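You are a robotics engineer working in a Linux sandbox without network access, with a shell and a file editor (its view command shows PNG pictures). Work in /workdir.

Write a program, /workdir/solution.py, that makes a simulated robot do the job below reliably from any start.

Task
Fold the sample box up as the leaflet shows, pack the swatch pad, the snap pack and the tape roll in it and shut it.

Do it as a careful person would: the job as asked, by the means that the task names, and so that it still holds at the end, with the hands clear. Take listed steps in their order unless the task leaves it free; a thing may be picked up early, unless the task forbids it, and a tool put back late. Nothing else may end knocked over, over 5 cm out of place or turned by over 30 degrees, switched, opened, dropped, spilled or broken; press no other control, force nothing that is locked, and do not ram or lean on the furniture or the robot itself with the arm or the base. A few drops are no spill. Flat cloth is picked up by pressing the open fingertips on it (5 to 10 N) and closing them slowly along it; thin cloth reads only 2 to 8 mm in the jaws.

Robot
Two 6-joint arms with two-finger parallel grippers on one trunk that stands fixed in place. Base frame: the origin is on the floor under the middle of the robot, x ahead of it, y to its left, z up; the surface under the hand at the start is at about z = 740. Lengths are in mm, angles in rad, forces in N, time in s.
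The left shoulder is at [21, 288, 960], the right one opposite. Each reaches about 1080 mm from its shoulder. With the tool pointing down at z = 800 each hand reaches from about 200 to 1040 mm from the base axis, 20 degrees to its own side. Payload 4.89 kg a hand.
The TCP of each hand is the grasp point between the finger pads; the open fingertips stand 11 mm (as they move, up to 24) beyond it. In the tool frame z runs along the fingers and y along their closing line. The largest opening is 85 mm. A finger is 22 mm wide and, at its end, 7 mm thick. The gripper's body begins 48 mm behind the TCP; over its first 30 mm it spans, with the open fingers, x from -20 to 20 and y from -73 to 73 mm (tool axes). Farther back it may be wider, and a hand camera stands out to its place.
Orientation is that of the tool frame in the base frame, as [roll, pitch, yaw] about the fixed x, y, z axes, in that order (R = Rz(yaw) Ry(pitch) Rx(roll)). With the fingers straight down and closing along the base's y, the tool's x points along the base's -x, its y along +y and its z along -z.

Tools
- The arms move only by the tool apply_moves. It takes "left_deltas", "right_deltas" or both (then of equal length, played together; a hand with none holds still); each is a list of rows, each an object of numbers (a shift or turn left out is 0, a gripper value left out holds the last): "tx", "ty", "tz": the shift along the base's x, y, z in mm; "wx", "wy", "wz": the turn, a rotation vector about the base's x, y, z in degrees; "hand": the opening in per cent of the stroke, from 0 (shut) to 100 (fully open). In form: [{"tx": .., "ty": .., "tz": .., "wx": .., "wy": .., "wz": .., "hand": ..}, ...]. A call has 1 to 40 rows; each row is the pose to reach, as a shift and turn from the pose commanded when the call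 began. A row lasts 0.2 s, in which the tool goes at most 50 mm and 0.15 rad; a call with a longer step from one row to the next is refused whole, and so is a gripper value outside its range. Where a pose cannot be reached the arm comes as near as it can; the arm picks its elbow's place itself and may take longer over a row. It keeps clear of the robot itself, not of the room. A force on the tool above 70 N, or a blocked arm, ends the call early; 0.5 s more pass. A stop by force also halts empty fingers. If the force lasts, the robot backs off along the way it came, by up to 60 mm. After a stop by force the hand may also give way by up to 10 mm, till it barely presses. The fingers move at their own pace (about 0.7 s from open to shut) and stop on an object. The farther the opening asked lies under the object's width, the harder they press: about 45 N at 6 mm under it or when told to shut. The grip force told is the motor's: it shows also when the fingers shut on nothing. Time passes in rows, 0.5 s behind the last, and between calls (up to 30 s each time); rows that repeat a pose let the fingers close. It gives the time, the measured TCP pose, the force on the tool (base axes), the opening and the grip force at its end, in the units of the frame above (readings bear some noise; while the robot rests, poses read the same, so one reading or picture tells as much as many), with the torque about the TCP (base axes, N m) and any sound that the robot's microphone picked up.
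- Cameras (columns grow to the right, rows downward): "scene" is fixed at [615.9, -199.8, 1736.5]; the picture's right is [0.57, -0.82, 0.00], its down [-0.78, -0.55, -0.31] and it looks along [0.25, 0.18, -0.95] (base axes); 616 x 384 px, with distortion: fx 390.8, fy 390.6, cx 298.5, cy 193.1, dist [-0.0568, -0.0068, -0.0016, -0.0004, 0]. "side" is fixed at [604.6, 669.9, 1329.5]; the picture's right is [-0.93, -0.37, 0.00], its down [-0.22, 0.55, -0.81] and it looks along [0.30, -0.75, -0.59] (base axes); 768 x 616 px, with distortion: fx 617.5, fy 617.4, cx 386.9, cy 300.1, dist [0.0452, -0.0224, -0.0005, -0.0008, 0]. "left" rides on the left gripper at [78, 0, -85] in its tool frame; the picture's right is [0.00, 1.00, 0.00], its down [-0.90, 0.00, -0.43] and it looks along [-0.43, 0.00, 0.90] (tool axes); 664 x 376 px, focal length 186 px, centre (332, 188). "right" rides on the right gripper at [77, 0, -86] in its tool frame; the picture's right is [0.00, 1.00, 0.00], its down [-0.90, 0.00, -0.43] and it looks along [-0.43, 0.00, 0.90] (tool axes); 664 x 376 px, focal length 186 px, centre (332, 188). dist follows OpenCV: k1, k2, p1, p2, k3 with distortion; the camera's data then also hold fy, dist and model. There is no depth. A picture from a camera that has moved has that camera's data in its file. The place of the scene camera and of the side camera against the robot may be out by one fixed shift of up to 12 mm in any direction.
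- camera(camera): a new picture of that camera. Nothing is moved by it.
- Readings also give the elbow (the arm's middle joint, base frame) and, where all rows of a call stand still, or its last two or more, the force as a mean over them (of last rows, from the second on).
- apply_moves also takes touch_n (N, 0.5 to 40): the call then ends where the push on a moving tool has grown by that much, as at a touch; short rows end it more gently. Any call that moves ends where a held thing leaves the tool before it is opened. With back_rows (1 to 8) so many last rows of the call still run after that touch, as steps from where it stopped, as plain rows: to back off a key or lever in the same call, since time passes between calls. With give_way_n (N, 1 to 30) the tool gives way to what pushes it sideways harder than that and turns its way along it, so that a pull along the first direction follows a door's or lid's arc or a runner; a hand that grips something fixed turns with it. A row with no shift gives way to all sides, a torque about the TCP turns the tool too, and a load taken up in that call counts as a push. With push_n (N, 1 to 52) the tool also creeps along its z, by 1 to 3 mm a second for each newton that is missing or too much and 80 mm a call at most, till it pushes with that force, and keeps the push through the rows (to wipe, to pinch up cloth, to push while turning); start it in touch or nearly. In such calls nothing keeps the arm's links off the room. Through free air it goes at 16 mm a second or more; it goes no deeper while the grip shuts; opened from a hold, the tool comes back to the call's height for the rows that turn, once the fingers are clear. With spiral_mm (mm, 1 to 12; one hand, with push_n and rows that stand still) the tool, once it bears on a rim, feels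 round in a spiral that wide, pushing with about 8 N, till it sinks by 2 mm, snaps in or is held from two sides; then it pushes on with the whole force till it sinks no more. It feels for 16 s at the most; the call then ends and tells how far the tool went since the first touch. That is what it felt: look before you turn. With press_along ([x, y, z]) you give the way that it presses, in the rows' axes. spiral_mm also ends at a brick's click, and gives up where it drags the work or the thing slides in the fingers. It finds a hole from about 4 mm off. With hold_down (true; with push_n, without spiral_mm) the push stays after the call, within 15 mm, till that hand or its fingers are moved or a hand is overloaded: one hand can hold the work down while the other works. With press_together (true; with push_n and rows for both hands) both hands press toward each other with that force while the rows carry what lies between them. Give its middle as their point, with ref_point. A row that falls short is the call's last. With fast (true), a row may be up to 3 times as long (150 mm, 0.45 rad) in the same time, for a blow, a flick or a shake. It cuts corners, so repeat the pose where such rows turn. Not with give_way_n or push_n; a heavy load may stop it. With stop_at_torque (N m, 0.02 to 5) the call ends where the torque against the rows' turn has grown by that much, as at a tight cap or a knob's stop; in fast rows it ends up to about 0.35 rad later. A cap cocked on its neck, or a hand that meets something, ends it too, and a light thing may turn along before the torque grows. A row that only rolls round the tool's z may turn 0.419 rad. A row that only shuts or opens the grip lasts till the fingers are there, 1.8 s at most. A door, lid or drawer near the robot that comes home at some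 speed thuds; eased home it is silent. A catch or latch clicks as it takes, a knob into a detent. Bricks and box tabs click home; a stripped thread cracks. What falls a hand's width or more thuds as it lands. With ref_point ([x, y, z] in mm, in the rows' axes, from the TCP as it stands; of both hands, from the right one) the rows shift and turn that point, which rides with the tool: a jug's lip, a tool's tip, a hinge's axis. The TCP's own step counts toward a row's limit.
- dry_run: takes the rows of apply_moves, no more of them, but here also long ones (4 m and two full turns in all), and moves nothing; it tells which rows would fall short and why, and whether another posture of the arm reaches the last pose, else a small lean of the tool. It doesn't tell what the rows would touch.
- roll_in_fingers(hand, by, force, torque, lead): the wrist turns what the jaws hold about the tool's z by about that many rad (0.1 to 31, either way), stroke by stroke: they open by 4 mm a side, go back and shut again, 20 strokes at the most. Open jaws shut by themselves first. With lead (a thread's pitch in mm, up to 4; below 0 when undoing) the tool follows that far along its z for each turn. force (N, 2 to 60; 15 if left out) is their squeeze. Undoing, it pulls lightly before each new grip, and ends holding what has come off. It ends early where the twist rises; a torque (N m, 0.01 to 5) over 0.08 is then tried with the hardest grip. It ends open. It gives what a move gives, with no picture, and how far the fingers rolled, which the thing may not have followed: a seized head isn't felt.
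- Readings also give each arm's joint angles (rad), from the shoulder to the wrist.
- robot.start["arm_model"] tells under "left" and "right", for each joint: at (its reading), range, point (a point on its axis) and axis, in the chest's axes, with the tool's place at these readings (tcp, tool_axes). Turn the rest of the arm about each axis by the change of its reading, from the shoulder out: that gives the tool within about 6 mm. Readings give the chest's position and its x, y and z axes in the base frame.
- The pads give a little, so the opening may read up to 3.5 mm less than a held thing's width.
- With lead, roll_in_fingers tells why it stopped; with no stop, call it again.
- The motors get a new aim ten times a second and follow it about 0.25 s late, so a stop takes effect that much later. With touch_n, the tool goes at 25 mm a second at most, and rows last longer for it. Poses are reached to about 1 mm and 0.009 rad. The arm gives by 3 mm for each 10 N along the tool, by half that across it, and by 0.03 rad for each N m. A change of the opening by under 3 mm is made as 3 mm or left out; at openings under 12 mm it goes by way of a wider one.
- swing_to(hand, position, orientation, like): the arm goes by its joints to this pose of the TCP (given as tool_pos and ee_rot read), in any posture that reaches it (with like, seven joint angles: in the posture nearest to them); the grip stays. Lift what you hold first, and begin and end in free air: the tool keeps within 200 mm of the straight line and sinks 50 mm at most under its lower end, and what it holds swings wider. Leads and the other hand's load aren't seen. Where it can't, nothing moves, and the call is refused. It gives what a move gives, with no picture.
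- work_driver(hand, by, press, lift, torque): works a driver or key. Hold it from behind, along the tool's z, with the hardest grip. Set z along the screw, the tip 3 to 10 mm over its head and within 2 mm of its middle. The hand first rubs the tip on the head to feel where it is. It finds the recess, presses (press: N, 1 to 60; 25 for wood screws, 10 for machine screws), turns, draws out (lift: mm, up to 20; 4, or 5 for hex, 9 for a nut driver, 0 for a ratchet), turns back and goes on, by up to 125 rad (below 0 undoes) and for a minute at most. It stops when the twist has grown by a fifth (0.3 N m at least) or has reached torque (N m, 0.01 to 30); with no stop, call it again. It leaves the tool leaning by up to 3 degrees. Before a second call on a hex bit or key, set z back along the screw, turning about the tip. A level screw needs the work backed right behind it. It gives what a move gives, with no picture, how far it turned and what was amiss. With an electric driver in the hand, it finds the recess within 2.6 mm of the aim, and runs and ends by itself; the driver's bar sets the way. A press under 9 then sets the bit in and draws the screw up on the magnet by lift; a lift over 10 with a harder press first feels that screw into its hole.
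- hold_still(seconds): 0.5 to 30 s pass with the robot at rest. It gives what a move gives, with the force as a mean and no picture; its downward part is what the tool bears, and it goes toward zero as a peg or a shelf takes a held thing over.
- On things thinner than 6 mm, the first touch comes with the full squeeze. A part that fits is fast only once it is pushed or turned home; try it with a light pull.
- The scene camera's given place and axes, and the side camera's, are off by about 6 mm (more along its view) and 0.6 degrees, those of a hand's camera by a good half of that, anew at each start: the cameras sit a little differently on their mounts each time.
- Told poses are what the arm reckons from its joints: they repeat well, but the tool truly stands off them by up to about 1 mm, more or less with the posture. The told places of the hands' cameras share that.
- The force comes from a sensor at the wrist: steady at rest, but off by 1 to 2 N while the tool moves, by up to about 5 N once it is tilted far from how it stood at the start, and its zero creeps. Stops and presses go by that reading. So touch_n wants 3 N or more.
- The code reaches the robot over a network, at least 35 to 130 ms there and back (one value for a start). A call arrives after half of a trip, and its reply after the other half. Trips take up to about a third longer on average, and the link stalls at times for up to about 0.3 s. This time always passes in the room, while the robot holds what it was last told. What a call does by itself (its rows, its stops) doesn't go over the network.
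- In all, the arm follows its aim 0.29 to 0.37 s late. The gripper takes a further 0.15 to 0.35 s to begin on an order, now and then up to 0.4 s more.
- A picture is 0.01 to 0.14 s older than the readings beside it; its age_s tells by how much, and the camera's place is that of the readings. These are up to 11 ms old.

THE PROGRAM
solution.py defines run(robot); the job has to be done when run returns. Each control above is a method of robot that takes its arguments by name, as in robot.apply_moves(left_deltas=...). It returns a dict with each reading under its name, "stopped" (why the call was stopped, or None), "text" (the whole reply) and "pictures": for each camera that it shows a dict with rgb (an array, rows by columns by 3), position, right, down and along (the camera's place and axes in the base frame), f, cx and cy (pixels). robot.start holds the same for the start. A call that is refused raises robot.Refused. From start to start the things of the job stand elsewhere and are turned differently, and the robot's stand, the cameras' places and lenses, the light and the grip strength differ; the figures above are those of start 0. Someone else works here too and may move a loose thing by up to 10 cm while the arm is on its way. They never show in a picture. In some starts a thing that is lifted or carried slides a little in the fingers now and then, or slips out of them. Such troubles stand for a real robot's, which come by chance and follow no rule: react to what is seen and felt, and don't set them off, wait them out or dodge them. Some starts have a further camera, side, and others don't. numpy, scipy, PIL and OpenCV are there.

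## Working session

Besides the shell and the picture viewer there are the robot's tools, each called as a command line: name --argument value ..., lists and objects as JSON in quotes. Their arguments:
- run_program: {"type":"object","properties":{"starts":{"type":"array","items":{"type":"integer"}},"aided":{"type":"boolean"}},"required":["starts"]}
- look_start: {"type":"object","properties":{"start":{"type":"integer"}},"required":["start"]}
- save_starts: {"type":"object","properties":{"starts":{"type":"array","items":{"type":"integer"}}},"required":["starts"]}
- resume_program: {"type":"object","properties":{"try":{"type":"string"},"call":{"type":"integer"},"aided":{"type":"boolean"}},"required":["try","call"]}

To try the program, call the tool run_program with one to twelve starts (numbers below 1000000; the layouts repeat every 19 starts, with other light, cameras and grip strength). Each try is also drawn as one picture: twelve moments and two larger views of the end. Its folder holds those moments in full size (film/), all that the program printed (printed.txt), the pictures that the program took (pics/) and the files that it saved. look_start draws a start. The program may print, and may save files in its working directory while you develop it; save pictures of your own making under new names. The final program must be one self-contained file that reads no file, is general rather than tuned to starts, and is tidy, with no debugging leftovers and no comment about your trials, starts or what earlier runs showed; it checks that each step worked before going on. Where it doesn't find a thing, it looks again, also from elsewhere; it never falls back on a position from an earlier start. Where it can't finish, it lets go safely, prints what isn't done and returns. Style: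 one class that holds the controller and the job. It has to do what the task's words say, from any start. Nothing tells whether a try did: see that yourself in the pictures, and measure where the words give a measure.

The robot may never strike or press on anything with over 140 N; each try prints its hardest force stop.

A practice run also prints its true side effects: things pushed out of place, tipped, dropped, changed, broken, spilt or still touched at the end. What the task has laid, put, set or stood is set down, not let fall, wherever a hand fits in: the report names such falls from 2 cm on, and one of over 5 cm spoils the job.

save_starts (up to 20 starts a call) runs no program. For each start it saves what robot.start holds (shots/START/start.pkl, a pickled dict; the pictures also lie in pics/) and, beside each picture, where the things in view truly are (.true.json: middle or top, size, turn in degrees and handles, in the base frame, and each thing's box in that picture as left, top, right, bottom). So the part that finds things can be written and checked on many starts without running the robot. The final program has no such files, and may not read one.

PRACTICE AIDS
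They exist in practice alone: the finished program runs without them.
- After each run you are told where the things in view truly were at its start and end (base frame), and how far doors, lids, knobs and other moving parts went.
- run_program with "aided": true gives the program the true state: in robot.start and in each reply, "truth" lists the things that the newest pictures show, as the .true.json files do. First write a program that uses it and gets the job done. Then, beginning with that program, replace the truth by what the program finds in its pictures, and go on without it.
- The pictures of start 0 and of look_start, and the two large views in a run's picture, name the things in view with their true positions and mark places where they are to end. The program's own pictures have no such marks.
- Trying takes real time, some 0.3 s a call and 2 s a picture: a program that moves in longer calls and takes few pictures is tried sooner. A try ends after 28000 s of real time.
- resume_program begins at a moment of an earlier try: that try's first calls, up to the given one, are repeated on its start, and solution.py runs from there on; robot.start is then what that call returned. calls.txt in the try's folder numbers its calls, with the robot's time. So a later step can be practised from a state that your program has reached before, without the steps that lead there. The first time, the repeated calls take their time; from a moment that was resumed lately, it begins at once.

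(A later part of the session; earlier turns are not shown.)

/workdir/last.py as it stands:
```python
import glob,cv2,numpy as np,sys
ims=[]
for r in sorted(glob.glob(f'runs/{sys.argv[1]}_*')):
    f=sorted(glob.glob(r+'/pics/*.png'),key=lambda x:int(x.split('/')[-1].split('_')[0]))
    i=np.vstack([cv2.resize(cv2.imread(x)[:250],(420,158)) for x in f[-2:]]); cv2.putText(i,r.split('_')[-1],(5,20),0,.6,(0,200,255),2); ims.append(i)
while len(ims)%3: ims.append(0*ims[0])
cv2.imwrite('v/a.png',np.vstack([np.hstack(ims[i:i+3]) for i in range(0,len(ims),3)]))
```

View /workdir/v/a.png

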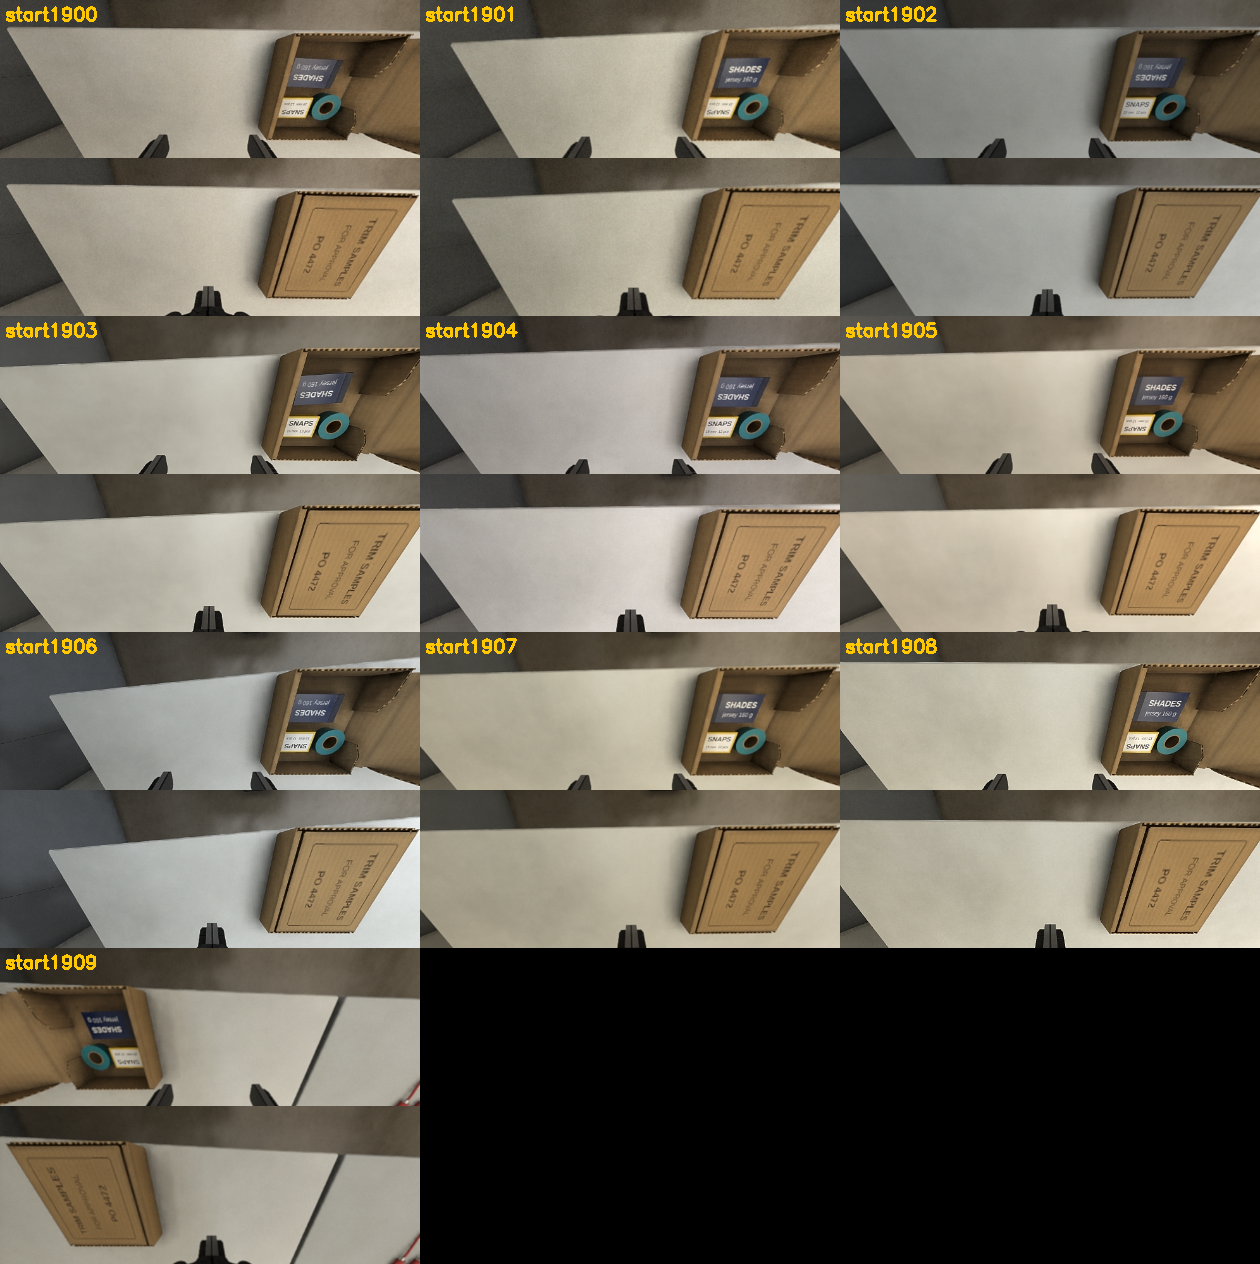

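run_program --starts '[1910,1911,1912,1913,1914,1915,1916,1917,1918]'

```text
start 1910: the program ran to its end; ended at 1052 s after 517 calls; force stops 0; side effects: none; picture: runs/077_start1910/film.png
truly, at the start (base frame, mm): sample box middle [738.0, -76.0, 741.0], turned 15.0 degrees; swatch pad middle [922.0, 408.0, 749.0], turned -11.0 degrees; sample box inside top [738.0, -75.0, 743.0], turned 15.0 degrees; snap pack middle [670.0, -388.0, 749.0], turned -81.0 degrees; tape roll middle [818.0, -406.0, 750.0], turned -149.0 degrees; sample box left front ear middle [657.0, -209.0, 741.0], turned to -0.0 degrees (shut 90.0, open 0.0); sample box left lid wing middle [585.0, 103.0, 741.0], turned to 0.0 degrees (shut 90.0, open 0.0); sample box inner wall middle [780.0, -235.0, 741.0], turned to -0.0 degrees (shut 90.0, open 0.0); sample box lid flap middle [659.0, 220.0, 741.0], turned to 0.0 degrees (shut 90.0, open 0.0); sample box wall top middle [773.0, -208.0, 741.0], turned to -0.0 degrees (shut 90.0, open 0.0); sample box lid middle [684.0, 126.0, 741.0], turned to 0.0 degrees (shut 90.0, open 0.0); sample box left back ear middle [602.0, -2.0, 741.0], turned to 0.0 degrees (shut 90.0, open 0.0); sample box front wall middle [765.0, -180.0, 741.0], turned to -0.0 degrees (shut 90.0, open 0.0); sample box left side middle [630.0, -105.0, 741.0], turned to 0.0 degrees (shut 90.0, open 0.0); sample box back wall middle [711.0, 28.0, 741.0], turned to -0.0 degrees (shut 90.0, open 0.0); sample box right lid wing middle [782.0, 155.0, 741.0], turned to 0.0 degrees (shut 90.0, open 0.0)
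truly, at the end (base frame, mm): sample box middle [656.0, -78.0, 741.0], turned -4.0 degrees; swatch pad middle [621.0, -88.0, 752.0], turned -95.0 degrees; sample box inside top [656.0, -76.0, 743.0], turned -4.0 degrees; snap pack middle [685.0, -106.0, 752.0], turned -94.0 degrees; tape roll middle [689.0, -41.0, 753.0], turned -63.0 degrees; sample box wall top middle [650.0, -156.0, 793.0], turned to 90.3 degrees (shut 90.0, open 0.0); sample box front wall middle [650.0, -160.0, 767.0], turned to 89.4 degrees (shut 90.0, open 0.0); sample box right front ear middle [707.0, -160.0, 767.0], turned to 89.6 degrees (shut 90.0, open 0.0); sample box inner wall middle [650.0, -152.0, 767.0], turned to 88.9 degrees (shut 90.0, open 0.0); sample box lid flap middle [650.0, -148.0, 771.0], turned to 87.1 degrees (shut 90.0, open 0.0); sample box left front ear middle [592.0, -152.0, 767.0], turned to 89.6 degrees (shut 90.0, open 0.0); sample box lid middle [656.0, -71.0, 792.0], turned to 92.5 degrees (shut 90.0, open 0.0); sample box right lid wing middle [737.0, -80.0, 773.0], turned to 90.3 degrees (shut 90.0, open 0.0); sample box right side middle [742.0, -84.0, 767.0], turned to 89.3 degrees (shut 90.0, open 0.0); sample box left lid wing middle [574.0, -68.0, 773.0], turned to 89.5 degrees (shut 90.0, open 0.0); sample box left side middle [569.0, -72.0, 767.0], turned to 89.3 degrees (shut 90.0, open 0.0)
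truly, parts that move: sample box left front ear turns from 90 (shut) to 0 (open) degrees: -0 at the start, -6.3 to 143.3 on the way, 89.6 at the end; sample box left lid wing turns from 90 (shut) to 0 (open) degrees: 0 at the start, 0 to 151.6 on the way, 89.5 at the end; sample box inner wall turns from 90 (shut) to 0 (open) degrees: -0 at the start, -0 to 107.4 on the way, 88.9 at the end; sample box lid flap turns from 90 (shut) to 0 (open) degrees: 0 at the start, 0 to 105.6 on the way, 87.1 at the end; sample box wall top turns from 90 (shut) to 0 (open) degrees: -0 at the start, -0 to 109.5 on the way, 90.3 at the end; sample box lid turns from 90 (shut) to 0 (open) degrees: 0 at the start, -0.8 to 92.5 on the way, 92.5 at the end; sample box left back ear turns from 90 (shut) to 0 (open) degrees: 0 at the start, -6.3 to 159.6 on the way, 89.4 at the end; sample box front wall turns from 90 (shut) to 0 (open) degrees: -0 at the start, -0 to 90.8 on the way, 89.4 at the end
The box is folded, packed and shut.

start 1911: the program ran to its end; ended at 1166 s after 543 calls; force stops 0; side effects: none; picture: runs/077_start1911/film.png
truly, at the start (base frame, mm): sample box middle [738.0, -86.0, 741.0], turned 29.0 degrees; swatch pad middle [812.0, 283.0, 749.0], turned 71.0 degrees; sample box inside top [737.0, -84.0, 743.0], turned 29.0 degrees; snap pack middle [858.0, -314.0, 749.0], turned 109.0 degrees; tape roll middle [1003.0, -227.0, 750.0], turned -132.0 degrees; sample box lid flap middle [589.0, 183.0, 741.0], turned to 0.0 degrees (shut 90.0, open 0.0); sample box left lid wing middle [546.0, 51.0, 741.0], turned to 0.0 degrees (shut 90.0, open 0.0); sample box lid middle [636.0, 98.0, 741.0], turned to -0.0 degrees (shut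 90.0, open 0.0); sample box right lid wing middle [724.0, 149.0, 741.0], turned to 0.0 degrees (shut 90.0, open 0.0); sample box left back ear middle [588.0, -46.0, 741.0], turned to 0.0 degrees (shut 90.0, open 0.0); sample box back wall middle [686.0, 8.0, 741.0], turned to -0.0 degrees (shut 90.0, open 0.0); sample box left side middle [639.0, -140.0, 741.0], turned to 0.0 degrees (shut 90.0, open 0.0); sample box right back ear middle [784.0, 62.0, 741.0], turned to 0.0 degrees (shut 90.0, open 0.0); sample box left front ear middle [691.0, -234.0, 741.0], turned to -0.0 degrees (shut 90.0, open 0.0); sample box right side middle [836.0, -31.0, 741.0], turned to -0.0 degrees (shut 90.0, open 0.0); sample box front wall middle [789.0, -180.0, 741.0], turned to -0.0 degrees (shut 90.0, open 0.0)
truly, at the end (base frame, mm): sample box middle [676.0, -77.0, 741.0], turned 5.0 degrees; swatch pad middle [645.0, -93.0, 752.0], turned 94.0 degrees; sample box inside top [676.0, -76.0, 743.0], turned 5.0 degrees; snap pack middle [710.0, -100.0, 752.0], turned 95.0 degrees; tape roll middle [704.0, -34.0, 753.0], turned 142.0 degrees; sample box wall top middle [683.0, -156.0, 793.0], turned to 90.1 degrees (shut 90.0, open 0.0); sample box front wall middle [683.0, -159.0, 767.0], turned to 89.4 degrees (shut 90.0, open 0.0); sample box right front ear middle [740.0, -150.0, 767.0], turned to 89.6 degrees (shut 90.0, open 0.0); sample box inner wall middle [683.0, -152.0, 767.0], turned to 89.1 degrees (shut 90.0, open 0.0); sample box lid flap middle [682.0, -147.0, 772.0], turned to 87.2 degrees (shut 90.0, open 0.0); sample box left front ear middle [626.0, -161.0, 767.0], turned to 89.6 degrees (shut 90.0, open 0.0); sample box lid middle [675.0, -70.0, 793.0],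 turned to 92.4 degrees (shut 90.0, open 0.0); sample box right lid wing middle [757.0, -66.0, 773.0], turned to 91.4 degrees (shut 90.0, open 0.0); sample box right side middle [763.0, -70.0, 767.0], turned to 89.3 degrees (shut 90.0, open 0.0); sample box left lid wing middle [594.0, -81.0, 773.0], turned to 89.1 degrees (shut 90.0, open 0.0); sample box left side middle [590.0, -85.0, 767.0], turned to 89.3 degrees (shut 90.0, open 0.0)
truly, parts that move: sample box lid flap turns from 90 (shut) to 0 (open) degrees: 0 at the start, 0 to 106 on the way, 87.2 at the end; sample box left lid wing turns from 90 (shut) to 0 (open) degrees: 0 at the start, 0 to 150.8 on the way, 89.1 at the end; sample box lid turns from 90 (shut) to 0 (open) degrees: -0 at the start, -1 to 92.4 on the way, 92.4 at the end; sample box right lid wing turns from 90 (shut) to 0 (open) degrees: 0 at the start, 0 to 154.2 on the way, 91.4 at the end; sample box left back ear turns from 90 (shut) to 0 (open) degrees: 0 at the start, -9.1 to 160.4 on the way, 89.5 at the end; sample box back wall turns from 90 (shut) to 0 (open) degrees: -0 at the start, -0.6 to 90.7 on the way, 87.5 at the end; sample box left side turns from 90 (shut) to 0 (open) degrees: 0 at the start, 0 to 139 on the way, 89.3 at the end; sample box right back ear turns from 90 (shut) to 0 (open) degrees: 0 at the start, -8 to 157.9 on the way, 89.4 at the end
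The box is folded, packed and shut.

start 1912: the program ran to its end; ended at 1150 s after 557 calls; force stops 0; side effects: none; picture: runs/077_start1912/film.png
truly, at the start (base frame, mm): sample box middle [716.0, 27.0, 741.0], turned -152.0 degrees; swatch pad middle [936.0, 82.0, 749.0], turned -85.0 degrees; sample box inside top [716.0, 25.0, 743.0], turned -152.0 degrees; snap pack middle [594.0, -458.0, 749.0], turned -66.0 degrees; tape roll middle [792.0, -394.0, 750.0], turned -17.0 degrees; sample box right front ear middle [566.0, 70.0, 741.0], turned to -0.0 degrees (shut 90.0, open 0.0); sample box front wall middle [666.0, 122.0, 741.0], turned to -0.0 degrees (shut 90.0, open 0.0); sample box wall top middle [652.0, 147.0, 741.0], turned to -0.0 degrees (shut 90.0, open 0.0); sample box inner wall middle [639.0, 173.0, 741.0], turned to 0.0 degrees (shut 90.0, open 0.0); sample box right side middle [616.0, -25.0, 741.0], turned to 0.0 degrees (shut 90.0, open 0.0); sample box left front ear middle [765.0, 174.0, 741.0], turned to -0.0 degrees (shut 90.0, open 0.0); sample box left side middle [815.0, 79.0, 741.0], turned to 0.0 degrees (shut 90.0, open 0.0); sample box right back ear middle [666.0, -120.0, 741.0], turned to 0.0 degrees (shut 90.0, open 0.0); sample box back wall middle [765.0, -68.0, 741.0], turned to -0.0 degrees (shut 90.0, open 0.0); sample box left back ear middle [864.0, -16.0, 741.0], turned to 0.0 degrees (shut 90.0, open 0.0); sample box right lid wing middle [724.0, -209.0, 741.0], turned to 0.0 degrees (shut 90.0, open 0.0)
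truly, at the end (base frame, mm): sample box middle [672.0, 78.0, 741.0], turned 175.0 degrees; swatch pad middle [640.0, 93.0, 752.0], turned -94.0 degrees; sample box inside top [672.0, 76.0, 743.0], turned 175.0 degrees; snap pack middle [705.0, 100.0, 752.0], turned -95.0 degrees; tape roll middle [701.0, 37.0, 753.0], turned 78.0 degrees; sample box wall top middle [679.0, 156.0, 793.0], turned to 90.1 degrees (shut 90.0, open 0.0); sample box front wall middle [679.0, 159.0, 767.0], turned to 89.4 degrees (shut 90.0, open 0.0); sample box left front ear middle [736.0, 151.0, 767.0], turned to 89.6 degrees (shut 90.0, open 0.0); sample box inner wall middle [679.0, 152.0, 767.0], turned to 89.1 degrees (shut 90.0, open 0.0); sample box lid flap middle [678.0, 148.0, 771.0], turned to 87.2 degrees (shut 90.0, open 0.0); sample box right front ear middle [622.0, 161.0, 767.0], turned to 89.6 degrees (shut 90.0, open 0.0); sample box lid middle [672.0, 71.0, 792.0], turned to 92.5 degrees (shut 90.0, open 0.0); sample box left lid wing middle [754.0, 67.0, 773.0], turned to 89.6 degrees (shut 90.0, open 0.0); sample box left side middle [759.0, 70.0, 767.0], turned to 89.3 degrees (shut 90.0, open 0.0); sample box right lid wing middle [590.0, 81.0, 773.0], turned to 88.8 degrees (shut 90.0, open 0.0); sample box right side middle [586.0, 85.0, 767.0], turned to 89.3 degrees (shut 90.0, open 0.0)
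truly, parts that move: sample box right front ear turns from 90 (shut) to 0 (open) degrees: -0 at the start, -5.5 to 143.9 on the way, 89.6 at the end; sample box front wall turns from 90 (shut) to 0 (open) degrees: -0 at the start, -0 to 90.8 on the way, 89.4 at the end; sample box wall top turns from 90 (shut) to 0 (open) degrees: -0 at the start, -0 to 109.4 on the way, 90.1 at the end; sample box inner wall turns from 90 (shut) to 0 (open) degrees: 0 at the start, -0.9 to 107.8 on the way, 89.1 at the end; sample box right side turns from 90 (shut) to 0 (open) degrees: 0 at the start, 0 to 137.2 on the way, 89.3 at the end; sample box left front ear turns from 90 (shut) to 0 (open) degrees: -0 at the start, -6.3 to 142.4 on the way, 89.6 at the end; sample box left side turns from 90 (shut) to 0 (open) degrees: 0 at the start, 0 to 137.6 on the way, 89.3 at the end; sample box right back ear turns from 90 (shut) to 0 (open) degrees: 0 at the start, -5.4 to 160.2 on the way, 89.4 at the end
Could not pack the tape roll: it slipped out of the hand.
The box is folded, packed and shut.

start 1913: the program ran to its end; ended at 1212 s after 588 calls; force stops 0; side effects: none; picture: runs/077_start1913/film.png
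truly, at the start (base frame, mm): sample box middle [754.0, 21.0, 741.0], turned 12.0 degrees; swatch pad middle [685.0, 431.0, 749.0], turned -133.0 degrees; sample box inside top [753.0, 23.0, 743.0], turned 12.0 degrees; snap pack middle [669.0, -221.0, 749.0], turned 141.0 degrees; tape roll middle [747.0, -333.0, 750.0], turned -158.0 degrees; sample box lid flap middle [692.0, 322.0, 741.0], turned to 0.0 degrees (shut 90.0, open 0.0); sample box left lid wing middle [611.0, 209.0, 741.0], turned to 0.0 degrees (shut 90.0, open 0.0); sample box lid middle [712.0, 226.0, 741.0], turned to 0.0 degrees (shut 90.0, open 0.0); sample box left back ear middle [623.0, 104.0, 741.0], turned to 0.0 degrees (shut 90.0, open 0.0); sample box right lid wing middle [811.0, 250.0, 741.0], turned to 0.0 degrees (shut 90.0, open 0.0); sample box back wall middle [732.0, 127.0, 741.0], turned to -0.0 degrees (shut 90.0, open 0.0); sample box left front ear middle [666.0, -106.0, 741.0], turned to -0.0 degrees (shut 90.0, open 0.0); sample box right back ear middle [842.0, 148.0, 741.0], turned to 0.0 degrees (shut 90.0, open 0.0); sample box inner wall middle [787.0, -140.0, 741.0], turned to -0.0 degrees (shut 90.0, open 0.0); sample box left side middle [644.0, -1.0, 741.0], turned to 0.0 degrees (shut 90.0, open 0.0); sample box wall top middle [781.0, -112.0, 741.0], turned to -0.0 degrees (shut 90.0, open 0.0)
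truly, at the end (base frame, mm): sample box middle [649.0, -73.0, 741.0], turned 1.0 degrees; swatch pad middle [617.0, -85.0, 752.0], turned -88.0 degrees; sample box inside top [649.0, -71.0, 743.0], turned 1.0 degrees; snap pack middle [682.0, -97.0, 752.0], turned 91.0 degrees; tape roll middle [679.0, -34.0, 753.0], turned -70.0 degrees; sample box wall top middle [651.0, -151.0, 793.0], turned to 89.8 degrees (shut 90.0, open 0.0); sample box front wall middle [651.0, -154.0, 767.0], turned to 89.4 degrees (shut 90.0, open 0.0); sample box right front ear middle [708.0, -150.0, 767.0], turned to 89.6 degrees (shut 90.0, open 0.0); sample box lid flap middle [650.0, -143.0, 772.0], turned to 87.5 degrees (shut 90.0, open 0.0); sample box inner wall middle [651.0, -147.0, 767.0], turned to 89.4 degrees (shut 90.0, open 0.0); sample box left front ear middle [593.0, -152.0, 767.0], turned to 89.6 degrees (shut 90.0, open 0.0); sample box lid middle [649.0, -65.0, 793.0], turned to 92.2 degrees (shut 90.0, open 0.0); sample box right lid wing middle [731.0, -67.0, 773.0], turned to 91.0 degrees (shut 90.0, open 0.0); sample box right side middle [736.0, -71.0, 767.0], turned to 89.2 degrees (shut 90.0, open 0.0); sample box left lid wing middle [567.0, -71.0, 773.0], turned to 89.4 degrees (shut 90.0, open 0.0); sample box left side middle [562.0, -74.0, 767.0], turned to 89.2 degrees (shut 90.0, open 0.0)
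truly, parts that move: sample box lid flap turns from 90 (shut) to 0 (open) degrees: 0 at the start, 0 to 105.8 on the way, 87.5 at the end; sample box left lid wing turns from 90 (shut) to 0 (open) degrees: 0 at the start, 0 to 154.9 on the way, 89.4 at the end; sample box lid turns from 90 (shut) to 0 (open) degrees: 0 at the start, -1.1 to 92.2 on the way, 92.2 at the end; sample box left back ear turns from 90 (shut) to 0 (open) degrees: 0 at the start, -7.5 to 159.2 on the way, 89.4 at the end; sample box right lid wing turns from 90 (shut) to 0 (open) degrees: 0 at the start, 0 to 153.5 on the way, 91 at the end; sample box back wall turns from 90 (shut) to 0 (open) degrees: -0 at the start, -0.1 to 90.7 on the way, 87.5 at the end; sample box left front ear turns from 90 (shut) to 0 (open) degrees: -0 at the start, -7.5 to 144.1 on the way, 89.6 at the end; sample box right back ear turns from 90 (shut) to 0 (open) degrees: 0 at the start, -5.5 to 158.5 on the way, 89.4 at the end
The box is folded, packed and shut.

start 1914: the program ran to its end; ended at 1117 s after 547 calls; force stops 0; side effects: none; picture: runs/077_start1914/film.png
truly, at the start (base frame, mm): sample box middle [826.0, -42.0, 741.0], turned 20.0 degrees; swatch pad middle [859.0, 363.0, 749.0], turned 142.0 degrees; sample box inside top [826.0, -40.0, 743.0], turned 20.0 degrees; snap pack middle [976.0, -257.0, 749.0], turned 11.0 degrees; tape roll middle [744.0, -305.0, 750.0], turned 43.0 degrees; sample box left lid wing middle [658.0, 123.0, 741.0], turned to 0.0 degrees (shut 90.0, open 0.0); sample box lid flap middle [721.0, 246.0, 741.0], turned to 0.0 degrees (shut 90.0, open 0.0); sample box lid middle [755.0, 155.0, 741.0], turned to 0.0 degrees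 (shut 90.0, open 0.0); sample box left front ear middle [758.0, -181.0, 741.0], turned to -0.0 degrees (shut 90.0, open 0.0); sample box left side middle [721.0, -80.0, 741.0], turned to 0.0 degrees (shut 90.0, open 0.0); sample box left back ear middle [685.0, 20.0, 741.0], turned to 0.0 degrees (shut 90.0, open 0.0); sample box right lid wing middle [849.0, 193.0, 741.0], turned to 0.0 degrees (shut 90.0, open 0.0); sample box back wall middle [790.0, 59.0, 741.0], turned to -0.0 degrees (shut 90.0, open 0.0); sample box wall top middle [873.0, -170.0, 741.0], turned to -0.0 degrees (shut 90.0, open 0.0); sample box front wall middle [863.0, -142.0, 741.0], turned to -0.0 degrees (shut 90.0, open 0.0); sample box inner wall middle [883.0, -196.0, 741.0], turned to -0.0 degrees (shut 90.0, open 0.0)
truly, at the end (base frame, mm): sample box middle [671.0, -73.0, 741.0], turned 6.0 degrees; swatch pad middle [639.0, -89.0, 752.0], turned 96.0 degrees; sample box inside top [670.0, -71.0, 743.0], turned 6.0 degrees; snap pack middle [705.0, -97.0, 752.0], turned 95.0 degrees; tape roll middle [697.0, -32.0, 753.0], turned 123.0 degrees; sample box wall top middle [679.0, -151.0, 793.0], turned to 89.6 degrees (shut 90.0, open 0.0); sample box front wall middle [679.0, -155.0, 767.0], turned to 89.4 degrees (shut 90.0, open 0.0); sample box right front ear middle [736.0, -145.0, 767.0], turned to 89.6 degrees (shut 90.0, open 0.0); sample box inner wall middle [678.0, -147.0, 767.0], turned to 89.6 degrees (shut 90.0, open 0.0); sample box lid flap middle [678.0, -143.0, 771.0], turned to 87.1 degrees (shut 90.0, open 0.0); sample box left front ear middle [621.0, -157.0, 767.0], turned to 89.6 degrees (shut 90.0, open 0.0); sample box lid middle [670.0, -66.0, 792.0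], turned to 92.6 degrees (shut 90.0, open 0.0); sample box right lid wing middle [752.0, -61.0, 773.0], turned to 89.6 degrees (shut 90.0, open 0.0); sample box right side middle [757.0, -64.0, 767.0], turned to 89.3 degrees (shut 90.0, open 0.0); sample box left lid wing middle [589.0, -78.0, 773.0], turned to 89.7 degrees (shut 90.0, open 0.0); sample box left side middle [584.0, -82.0, 767.0], turned to 89.3 degrees (shut 90.0, open 0.0)
truly, parts that move: sample box left lid wing turns from 90 (shut) to 0 (open) degrees: 0 at the start, 0 to 154.7 on the way, 89.7 at the end; sample box lid flap turns from 90 (shut) to 0 (open) degrees: 0 at the start, 0 to 105.3 on the way, 87.1 at the end; sample box lid turns from 90 (shut) to 0 (open) degrees: 0 at the start, -1 to 92.6 on the way, 92.6 at the end; sample box left front ear turns from 90 (shut) to 0 (open) degrees: -0 at the start, -8.9 to 142.9 on the way, 89.6 at the end; sample box left side turns from 90 (shut) to 0 (open) degrees: 0 at the start, 0 to 138.9 on the way, 89.3 at the end; sample box left back ear turns from 90 (shut) to 0 (open) degrees: 0 at the start, -8.9 to 161.6 on the way, 89.5 at the end; sample box right lid wing turns from 90 (shut) to 0 (open) degrees: 0 at the start, 0 to 151.2 on the way, 89.6 at the end; sample box back wall turns from 90 (shut) to 0 (open) degrees: -0 at the start, -0.1 to 90.7 on the way, 87.5 at the end
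The box is folded, packed and shut.

start 1915: the program ran to its end; ended at 1143 s after 556 calls; force stops 0; side effects: none; picture: runs/077_start1915/film.png
truly, at the start (base frame, mm): sample box middle [760.0, -44.0, 741.0], turned 3.0 degrees; swatch pad middle [840.0, 406.0, 749.0], turned -16.0 degrees; sample box inside top [760.0, -42.0, 743.0], turned 3.0 degrees; snap pack middle [686.0, -302.0, 749.0], turned 158.0 degrees; tape roll middle [827.0, -286.0, 750.0], turned 40.0 degrees; sample box left lid wing middle [646.0, 162.0, 741.0], turned to 0.0 degrees (shut 90.0, open 0.0); sample box inner wall middle [769.0, -208.0, 741.0], turned to -0.0 degrees (shut 90.0, open 0.0); sample box lid flap middle [742.0, 262.0, 741.0], turned to 0.0 degrees (shut 90.0, open 0.0); sample box wall top middle [768.0, -180.0, 741.0], turned to -0.0 degrees (shut 90.0, open 0.0); sample box lid middle [748.0, 165.0, 741.0], turned to 0.0 degrees (shut 90.0, open 0.0); sample box left front ear middle [654.0, -158.0, 741.0], turned to -0.0 degrees (shut 90.0, open 0.0); sample box front wall middle [766.0, -151.0, 741.0], turned to -0.0 degrees (shut 90.0, open 0.0); sample box left back ear middle [642.0, 56.0, 741.0], turned to 0.0 degrees (shut 90.0, open 0.0); sample box back wall middle [754.0, 63.0, 741.0], turned to -0.0 degrees (shut 90.0, open 0.0); sample box right lid wing middle [849.0, 174.0, 741.0], turned to 0.0 degrees (shut 90.0, open 0.0); sample box right front ear middle [878.0, -145.0, 741.0], turned to -0.0 degrees (shut 90.0, open 0.0)
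truly, at the end (base frame, mm): sample box middle [665.0, -75.0, 741.0], turned 2.0 degrees; swatch pad middle [633.0, -88.0, 752.0], turned -88.0 degrees; sample box inside top [665.0, -73.0, 743.0], turned 2.0 degrees; snap pack middle [698.0, -99.0, 752.0], turned 92.0 degrees; tape roll middle [694.0, -34.0, 753.0], turned 118.0 degrees; sample box wall top middle [668.0, -154.0, 793.0], turned to 90.4 degrees (shut 90.0, open 0.0); sample box front wall middle [668.0, -157.0, 767.0], turned to 89.4 degrees (shut 90.0, open 0.0); sample box right front ear middle [726.0, -151.0, 767.0], turned to 89.6 degrees (shut 90.0, open 0.0); sample box inner wall middle [668.0, -150.0, 767.0], turned to 88.8 degrees (shut 90.0, open 0.0); sample box lid flap middle [668.0, -145.0, 772.0], turned to 87.3 degrees (shut 90.0, open 0.0); sample box left front ear middle [611.0, -156.0, 767.0], turned to 89.6 degrees (shut 90.0, open 0.0); sample box lid middle [665.0, -68.0, 793.0], turned to 92.4 degrees (shut 90.0, open 0.0); sample box right lid wing middle [747.0, -68.0, 773.0], turned to 90.0 degrees (shut 90.0, open 0.0); sample box right side middle [752.0, -72.0, 767.0], turned to 89.3 degrees (shut 90.0, open 0.0); sample box left lid wing middle [583.0, -74.0, 773.0], turned to 89.5 degrees (shut 90.0, open 0.0); sample box left side middle [578.0, -78.0, 767.0], turned to 89.2 degrees (shut 90.0, open 0.0)
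truly, parts that move: sample box left lid wing turns from 90 (shut) to 0 (open) degrees: 0 at the start, 0 to 154.8 on the way, 89.5 at the end; sample box inner wall turns from 90 (shut) to 0 (open) degrees: -0 at the start, -0 to 107.9 on the way, 88.8 at the end; sample box lid flap turns from 90 (shut) to 0 (open) degrees: 0 at the start, 0 to 104.4 on the way, 87.3 at the end; sample box wall top turns from 90 (shut) to 0 (open) degrees: -0 at the start, -0 to 110.7 on the way, 90.4 at the end; sample box lid turns from 90 (shut) to 0 (open) degrees: 0 at the start, -1.1 to 92.4 on the way, 92.4 at the end; sample box left front ear turns from 90 (shut) to 0 (open) degrees: -0 at the start, -7.2 to 144.7 on the way, 89.6 at the end; sample box front wall turns from 90 (shut) to 0 (open) degrees: -0 at the start, -0 to 90.8 on the way, 89.4 at the end; sample box left back ear turns from 90 (shut) to 0 (open) degrees: 0 at the start, -7.2 to 158.5 on the way, 89.4 at the end
The box is folded, packed and shut.

start 1916: the program ran to its end; ended at 1124 s after 534 calls; force stops 0; side effects: none; picture: runs/077_start1916/film.png
truly, at the start (base frame, mm): sample box middle [748.0, -36.0, 741.0], turned -1.0 degrees; swatch pad middle [681.0, 345.0, 749.0], turned -145.0 degrees; sample box inside top [748.0, -35.0, 743.0], turned -1.0 degrees; snap pack middle [937.0, -242.0, 749.0], turned 22.0 degrees; tape roll middle [957.0, -111.0, 750.0], turned 77.0 degrees; sample box left lid wing middle [649.0, 177.0, 741.0], turned to 0.0 degrees (shut 90.0, open 0.0); sample box left front ear middle [635.0, -142.0, 741.0], turned to -0.0 degrees (shut 90.0, open 0.0); sample box left back ear middle [637.0, 72.0, 741.0], turned to 0.0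 degrees (shut 90.0, open 0.0); sample box inner wall middle [746.0, -201.0, 741.0], turned to -0.0 degrees (shut 90.0, open 0.0); sample box wall top middle [746.0, -172.0, 741.0], turned to -0.0 degrees (shut 90.0, open 0.0); sample box front wall middle [747.0, -144.0, 741.0], turned to -0.0 degrees (shut 90.0, open 0.0); sample box lid flap middle [752.0, 270.0, 741.0], turned to 0.0 degrees (shut 90.0, open 0.0); sample box lid middle [751.0, 173.0, 741.0], turned to 0.0 degrees (shut 90.0, open 0.0); sample box left side middle [636.0, -35.0, 741.0], turned to 0.0 degrees (shut 90.0, open 0.0); sample box back wall middle [749.0, 71.0, 741.0], turned to -0.0 degrees (shut 90.0, open 0.0); sample box right front ear middle [859.0, -145.0, 741.0], turned to -0.0 degrees (shut 90.0, open 0.0)
truly, at the end (base frame, mm): sample box middle [674.0, -78.0, 741.0], turned 6.0 degrees; swatch pad middle [643.0, -93.0, 752.0], turned -85.0 degrees; sample box inside top [674.0, -76.0, 743.0], turned 6.0 degrees; snap pack middle [709.0, -102.0, 752.0], turned 96.0 degrees; tape roll middle [702.0, -37.0, 753.0], turned 142.0 degrees; sample box wall top middle [682.0, -156.0, 793.0], turned to 90.1 degrees (shut 90.0, open 0.0); sample box front wall middle [682.0, -159.0, 767.0], turned to 89.4 degrees (shut 90.0, open 0.0); sample box right front ear middle [739.0, -150.0, 767.0], turned to 89.6 degrees (shut 90.0, open 0.0); sample box inner wall middle [682.0, -152.0, 767.0], turned to 89.1 degrees (shut 90.0, open 0.0); sample box lid flap middle [681.0, -148.0, 771.0], turned to 87.2 degrees (shut 90.0, open 0.0); sample box left front ear middle [625.0, -162.0, 767.0], turned to 89.6 degrees (shut 90.0, open 0.0); sample box lid middle [674.0, -71.0, 792.0], turned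 to 92.5 degrees (shut 90.0, open 0.0); sample box right lid wing middle [755.0, -66.0, 773.0], turned to 91.4 degrees (shut 90.0, open 0.0); sample box right side middle [761.0, -69.0, 767.0], turned to 89.3 degrees (shut 90.0, open 0.0); sample box left lid wing middle [592.0, -82.0, 773.0], turned to 89.3 degrees (shut 90.0, open 0.0); sample box left side middle [588.0, -87.0, 767.0], turned to 89.3 degrees (shut 90.0, open 0.0)
truly, parts that move: sample box left lid wing turns from 90 (shut) to 0 (open) degrees: 0 at the start, 0 to 153.3 on the way, 89.3 at the end; sample box left front ear turns from 90 (shut) to 0 (open) degrees: -0 at the start, -7.3 to 143.2 on the way, 89.6 at the end; sample box left back ear turns from 90 (shut) to 0 (open) degrees: 0 at the start, -7.3 to 160.1 on the way, 89.5 at the end; sample box inner wall turns from 90 (shut) to 0 (open) degrees: -0 at the start, -0 to 109.3 on the way, 89.1 at the end; sample box wall top turns from 90 (shut) to 0 (open) degrees: -0 at the start, -0 to 108.2 on the way, 90.1 at the end; sample box front wall turns from 90 (shut) to 0 (open) degrees: -0 at the start, -0 to 90.8 on the way, 89.4 at the end; sample box lid flap turns from 90 (shut) to 0 (open) degrees: 0 at the start, 0 to 105.7 on the way, 87.2 at the end; sample box lid turns from 90 (shut) to 0 (open) degrees: 0 at the start, -0.6 to 92.5 on the way, 92.5 at the end
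The box is folded, packed and shut.

start 1917: the program ran to its end; ended at 1165 s after 553 calls; force stops 0; side effects: none; picture: runs/077_start1917/film.png
truly, at the start (base frame, mm): sample box middle [800.0, -86.0, 741.0], turned 42.0 degrees; swatch pad middle [861.0, 303.0, 749.0], turned 164.0 degrees; sample box inside top [799.0, -85.0, 743.0], turned 42.0 degrees; snap pack middle [975.0, -317.0, 749.0], turned -129.0 degrees; tape roll middle [938.0, -415.0, 750.0], turned -12.0 degrees; sample box lid flap middle [594.0, 141.0, 741.0], turned to 0.0 degrees (shut 90.0, open 0.0); sample box left lid wing middle [582.0, 3.0, 741.0], turned to 0.0 degrees (shut 90.0, open 0.0); sample box lid middle [659.0, 69.0, 741.0], turned to -0.0 degrees (shut 90.0, open 0.0); sample box right lid wing middle [733.0, 140.0, 741.0], turned to 0.0 degrees (shut 90.0, open 0.0); sample box left back ear middle [645.0, -82.0, 741.0], turned to 0.0 degrees (shut 90.0, open 0.0); sample box back wall middle [728.0, -7.0, 741.0], turned to -0.0 degrees (shut 90.0, open 0.0); sample box left front ear middle [789.0, -241.0, 741.0], turned to -0.0 degrees (shut 90.0, open 0.0); sample box left side middle [717.0, -161.0, 741.0], turned to 0.0 degrees (shut 90.0, open 0.0); sample box right back ear middle [811.0, 68.0, 741.0], turned to 0.0 degrees (shut 90.0, open 0.0); sample box front wall middle [872.0, -166.0, 741.0], turned to -0.0 degrees (shut 90.0, open 0.0); sample box wall top middle [891.0, -187.0, 741.0], turned to -0.0 degrees (shut 90.0, open 0.0)
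truly, at the end (base frame, mm): sample box middle [701.0, -76.0, 741.0], turned 2.0 degrees; swatch pad middle [669.0, -89.0, 752.0], turned 91.0 degrees; sample box inside top [701.0, -74.0, 743.0], turned 2.0 degrees; snap pack middle [733.0, -101.0, 752.0], turned -88.0 degrees; tape roll middle [731.0, -36.0, 753.0], turned -95.0 degrees; sample box wall top middle [703.0, -155.0, 793.0], turned to 90.2 degrees (shut 90.0, open 0.0); sample box front wall middle [703.0, -158.0, 767.0], turned to 89.4 degrees (shut 90.0, open 0.0); sample box right front ear middle [761.0, -153.0, 767.0], turned to 89.6 degrees (shut 90.0, open 0.0); sample box inner wall middle [703.0, -151.0, 767.0], turned to 89.0 degrees (shut 90.0, open 0.0); sample box lid flap middle [703.0, -146.0, 771.0], turned to 87.2 degrees (shut 90.0, open 0.0); sample box left front ear middle [646.0, -156.0, 767.0], turned to 89.6 degrees (shut 90.0, open 0.0); sample box lid middle [701.0, -69.0, 792.0], turned to 92.5 degrees (shut 90.0, open 0.0); sample box right lid wing middle [783.0, -70.0, 773.0], turned to 91.0 degrees (shut 90.0, open 0.0); sample box right side middle [788.0, -74.0, 767.0], turned to 89.3 degrees (shut 90.0, open 0.0); sample box left lid wing middle [618.0, -75.0, 773.0], turned to 88.3 degrees (shut 90.0, open 0.0); sample box left side middle [614.0, -79.0, 767.0], turned to 89.3 degrees (shut 90.0, open 0.0)
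truly, parts that move: sample box lid flap turns from 90 (shut) to 0 (open) degrees: 0 at the start, 0 to 105.4 on the way, 87.2 at the end; sample box left lid wing turns from 90 (shut) to 0 (open) degrees: 0 at the start, 0 to 148.9 on the way, 88.3 at the end; sample box lid turns from 90 (shut) to 0 (open) degrees: -0 at the start, -0.9 to 92.5 on the way, 92.5 at the end; sample box right lid wing turns from 90 (shut) to 0 (open) degrees: 0 at the start, 0 to 153.9 on the way, 91 at the end; sample box left back ear turns from 90 (shut) to 0 (open) degrees: 0 at the start, -7.2 to 160 on the way, 89.4 at the end; sample box back wall turns from 90 (shut) to 0 (open) degrees: -0 at the start, -0.4 to 90.6 on the way, 87.5 at the end; sample box left front ear turns from 90 (shut) to 0 (open) degrees: -0 at the start, -7.2 to 144.4 on the way, 89.6 at the end; sample box left side turns from 90 (shut) to 0 (open) degrees: 0 at the start, 0 to 138.1 on the way, 89.3 at the end
The box is folded, packed and shut.

start 1918: the program ran to its end; ended at 1114 s after 533 calls; force stops 0; side effects: none; picture: runs/077_start1918/film.png
truly, at the start (base frame, mm): sample box middle [738.0, -57.0, 741.0], turned 1.0 degrees; swatch pad middle [846.0, 361.0, 749.0], turned 60.0 degrees; sample box inside top [738.0, -55.0, 743.0], turned 1.0 degrees; snap pack middle [933.0, -283.0, 749.0], turned -60.0 degrees; tape roll middle [806.0, -370.0, 750.0], turned 26.0 degrees; sample box left lid wing middle [633.0, 154.0, 741.0], turned to 0.0 degrees (shut 90.0, open 0.0); sample box lid middle [735.0, 152.0, 741.0], turned to 0.0 degrees (shut 90.0, open 0.0); sample box lid flap middle [734.0, 250.0, 741.0], turned to 0.0 degrees (shut 90.0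, open 0.0); sample box left back ear middle [624.0, 48.0, 741.0], turned to 0.0 degrees (shut 90.0, open 0.0); sample box back wall middle [736.0, 50.0, 741.0], turned to -0.0 degrees (shut 90.0, open 0.0); sample box inner wall middle [740.0, -222.0, 741.0], turned to -0.0 degrees (shut 90.0, open 0.0); sample box right lid wing middle [836.0, 157.0, 741.0], turned to 0.0 degrees (shut 90.0, open 0.0); sample box wall top middle [740.0, -193.0, 741.0], turned to -0.0 degrees (shut 90.0, open 0.0); sample box right back ear middle [848.0, 51.0, 741.0], turned to 0.0 degrees (shut 90.0, open 0.0); sample box left front ear middle [627.0, -166.0, 741.0], turned to -0.0 degrees (shut 90.0, open 0.0); sample box left side middle [626.0, -59.0, 741.0], turned to 0.0 degrees (shut 90.0, open 0.0)
truly, at the end (base frame, mm): sample box middle [640.0, -78.0, 741.0], turned 0.0 degrees; swatch pad middle [607.0, -90.0, 752.0], turned 90.0 degrees; sample box inside top [640.0, -76.0, 743.0], turned 0.0 degrees; snap pack middle [672.0, -104.0, 752.0], turned -90.0 degrees; tape roll middle [670.0, -39.0, 753.0], turned 116.0 degrees; sample box wall top middle [640.0, -157.0, 793.0], turned to 90.1 degrees (shut 90.0, open 0.0); sample box front wall middle [641.0, -160.0, 767.0], turned to 89.4 degrees (shut 90.0, open 0.0); sample box right front ear middle [698.0, -156.0, 767.0], turned to 89.6 degrees (shut 90.0, open 0.0); sample box inner wall middle [640.0, -153.0, 767.0], turned to 89.1 degrees (shut 90.0, open 0.0); sample box lid flap middle [640.0, -148.0, 772.0], turned to 87.3 degrees (shut 90.0, open 0.0); sample box left front ear middle [583.0, -156.0, 767.0], turned to 89.6 degrees (shut 90.0, open 0.0); sample box lid middle [640.0, -71.0, 793.0], turned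 to 92.4 degrees (shut 90.0, open 0.0); sample box right lid wing middle [722.0, -74.0, 773.0], turned to 90.0 degrees (shut 90.0, open 0.0); sample box right side middle [727.0, -78.0, 767.0], turned to 89.3 degrees (shut 90.0, open 0.0); sample box left lid wing middle [558.0, -74.0, 773.0], turned to 89.3 degrees (shut 90.0, open 0.0); sample box left side middle [554.0, -78.0, 767.0], turned to 89.3 degrees (shut 90.0, open 0.0)
truly, parts that move: sample box left lid wing turns from 90 (shut) to 0 (open) degrees: 0 at the start, 0 to 153.4 on the way, 89.3 at the end; sample box lid turns from 90 (shut) to 0 (open) degrees: 0 at the start, -1 to 92.4 on the way, 92.4 at the end; sample box lid flap turns from 90 (shut) to 0 (open) degrees: 0 at the start, 0 to 105.9 on the way, 87.3 at the end; sample box left back ear turns from 90 (shut) to 0 (open) degrees: 0 at the start, -8.1 to 160.1 on the way, 89.4 at the end; sample box back wall turns from 90 (shut) to 0 (open) degrees: -0 at the start, -0.3 to 90.7 on the way, 87.5 at the end; sample box inner wall turns from 90 (shut) to 0 (open) degrees: -0 at the start, -0.4 to 108.3 on the way, 89.1 at the end; sample box right lid wing turns from 90 (shut) to 0 (open) degrees: 0 at the start, 0 to 151.9 on the way, 90 at the end; sample box wall top turns from 90 (shut) to 0 (open) degrees: -0 at the start, -0 to 110 on the way, 90.1 at the end
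The box is folded, packed and shut.
```

```bash
cd /workdir; cmp solution.py runs/077_start1918/solution.py && cmp solution.py core_v7.py && echo "solution is the tested file"; grep -nE "open\(|pickle|truth|sys\.path" solution.py; cat runs/07[67]*/printed.txt | sort | uniq -c; python last.py 077
```

```text
solution is the tested file
      3 Could not pack the tape roll: it slipped out of the hand.
     19 The box is folded, packed and shut.
```

View /workdir/v/a.png

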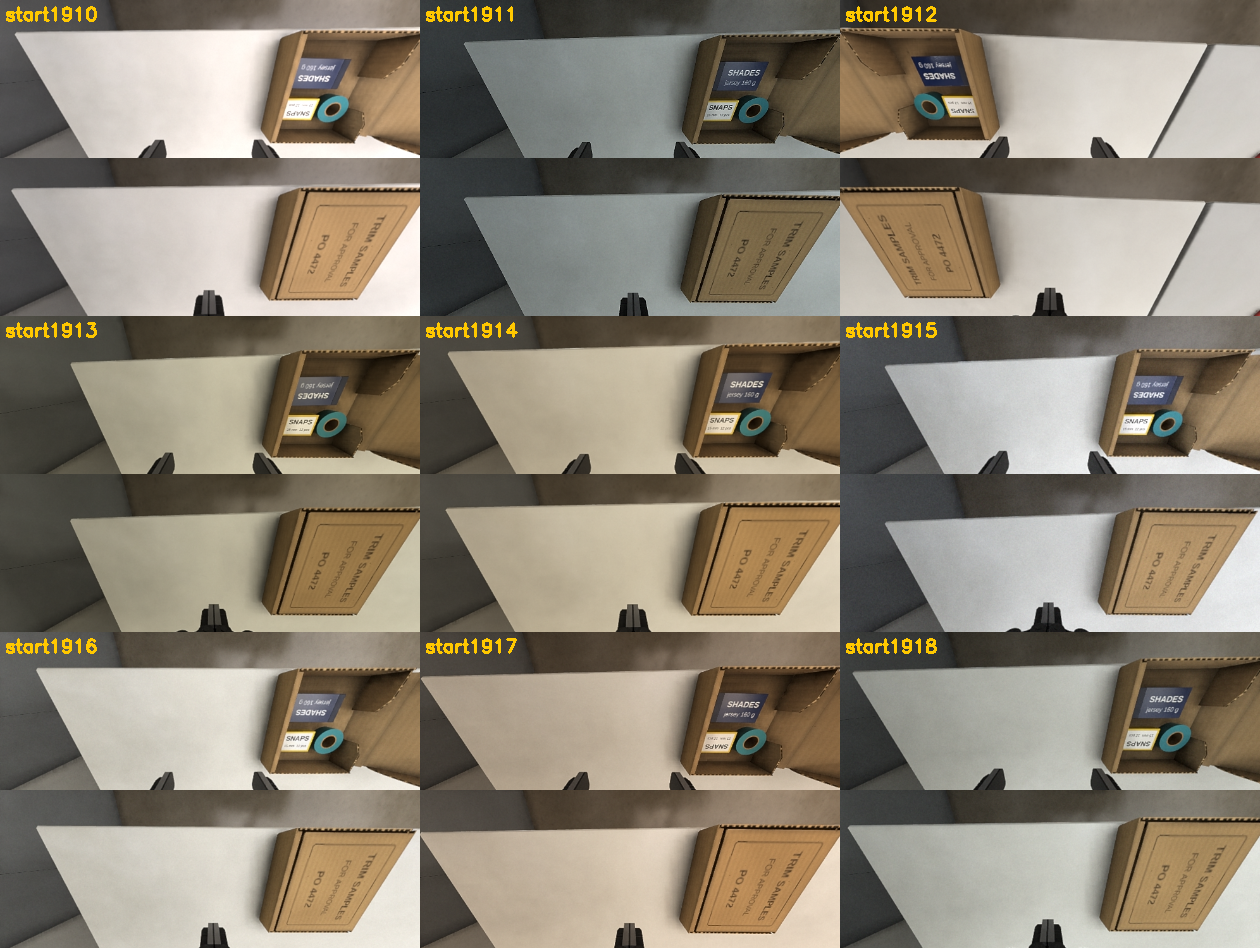

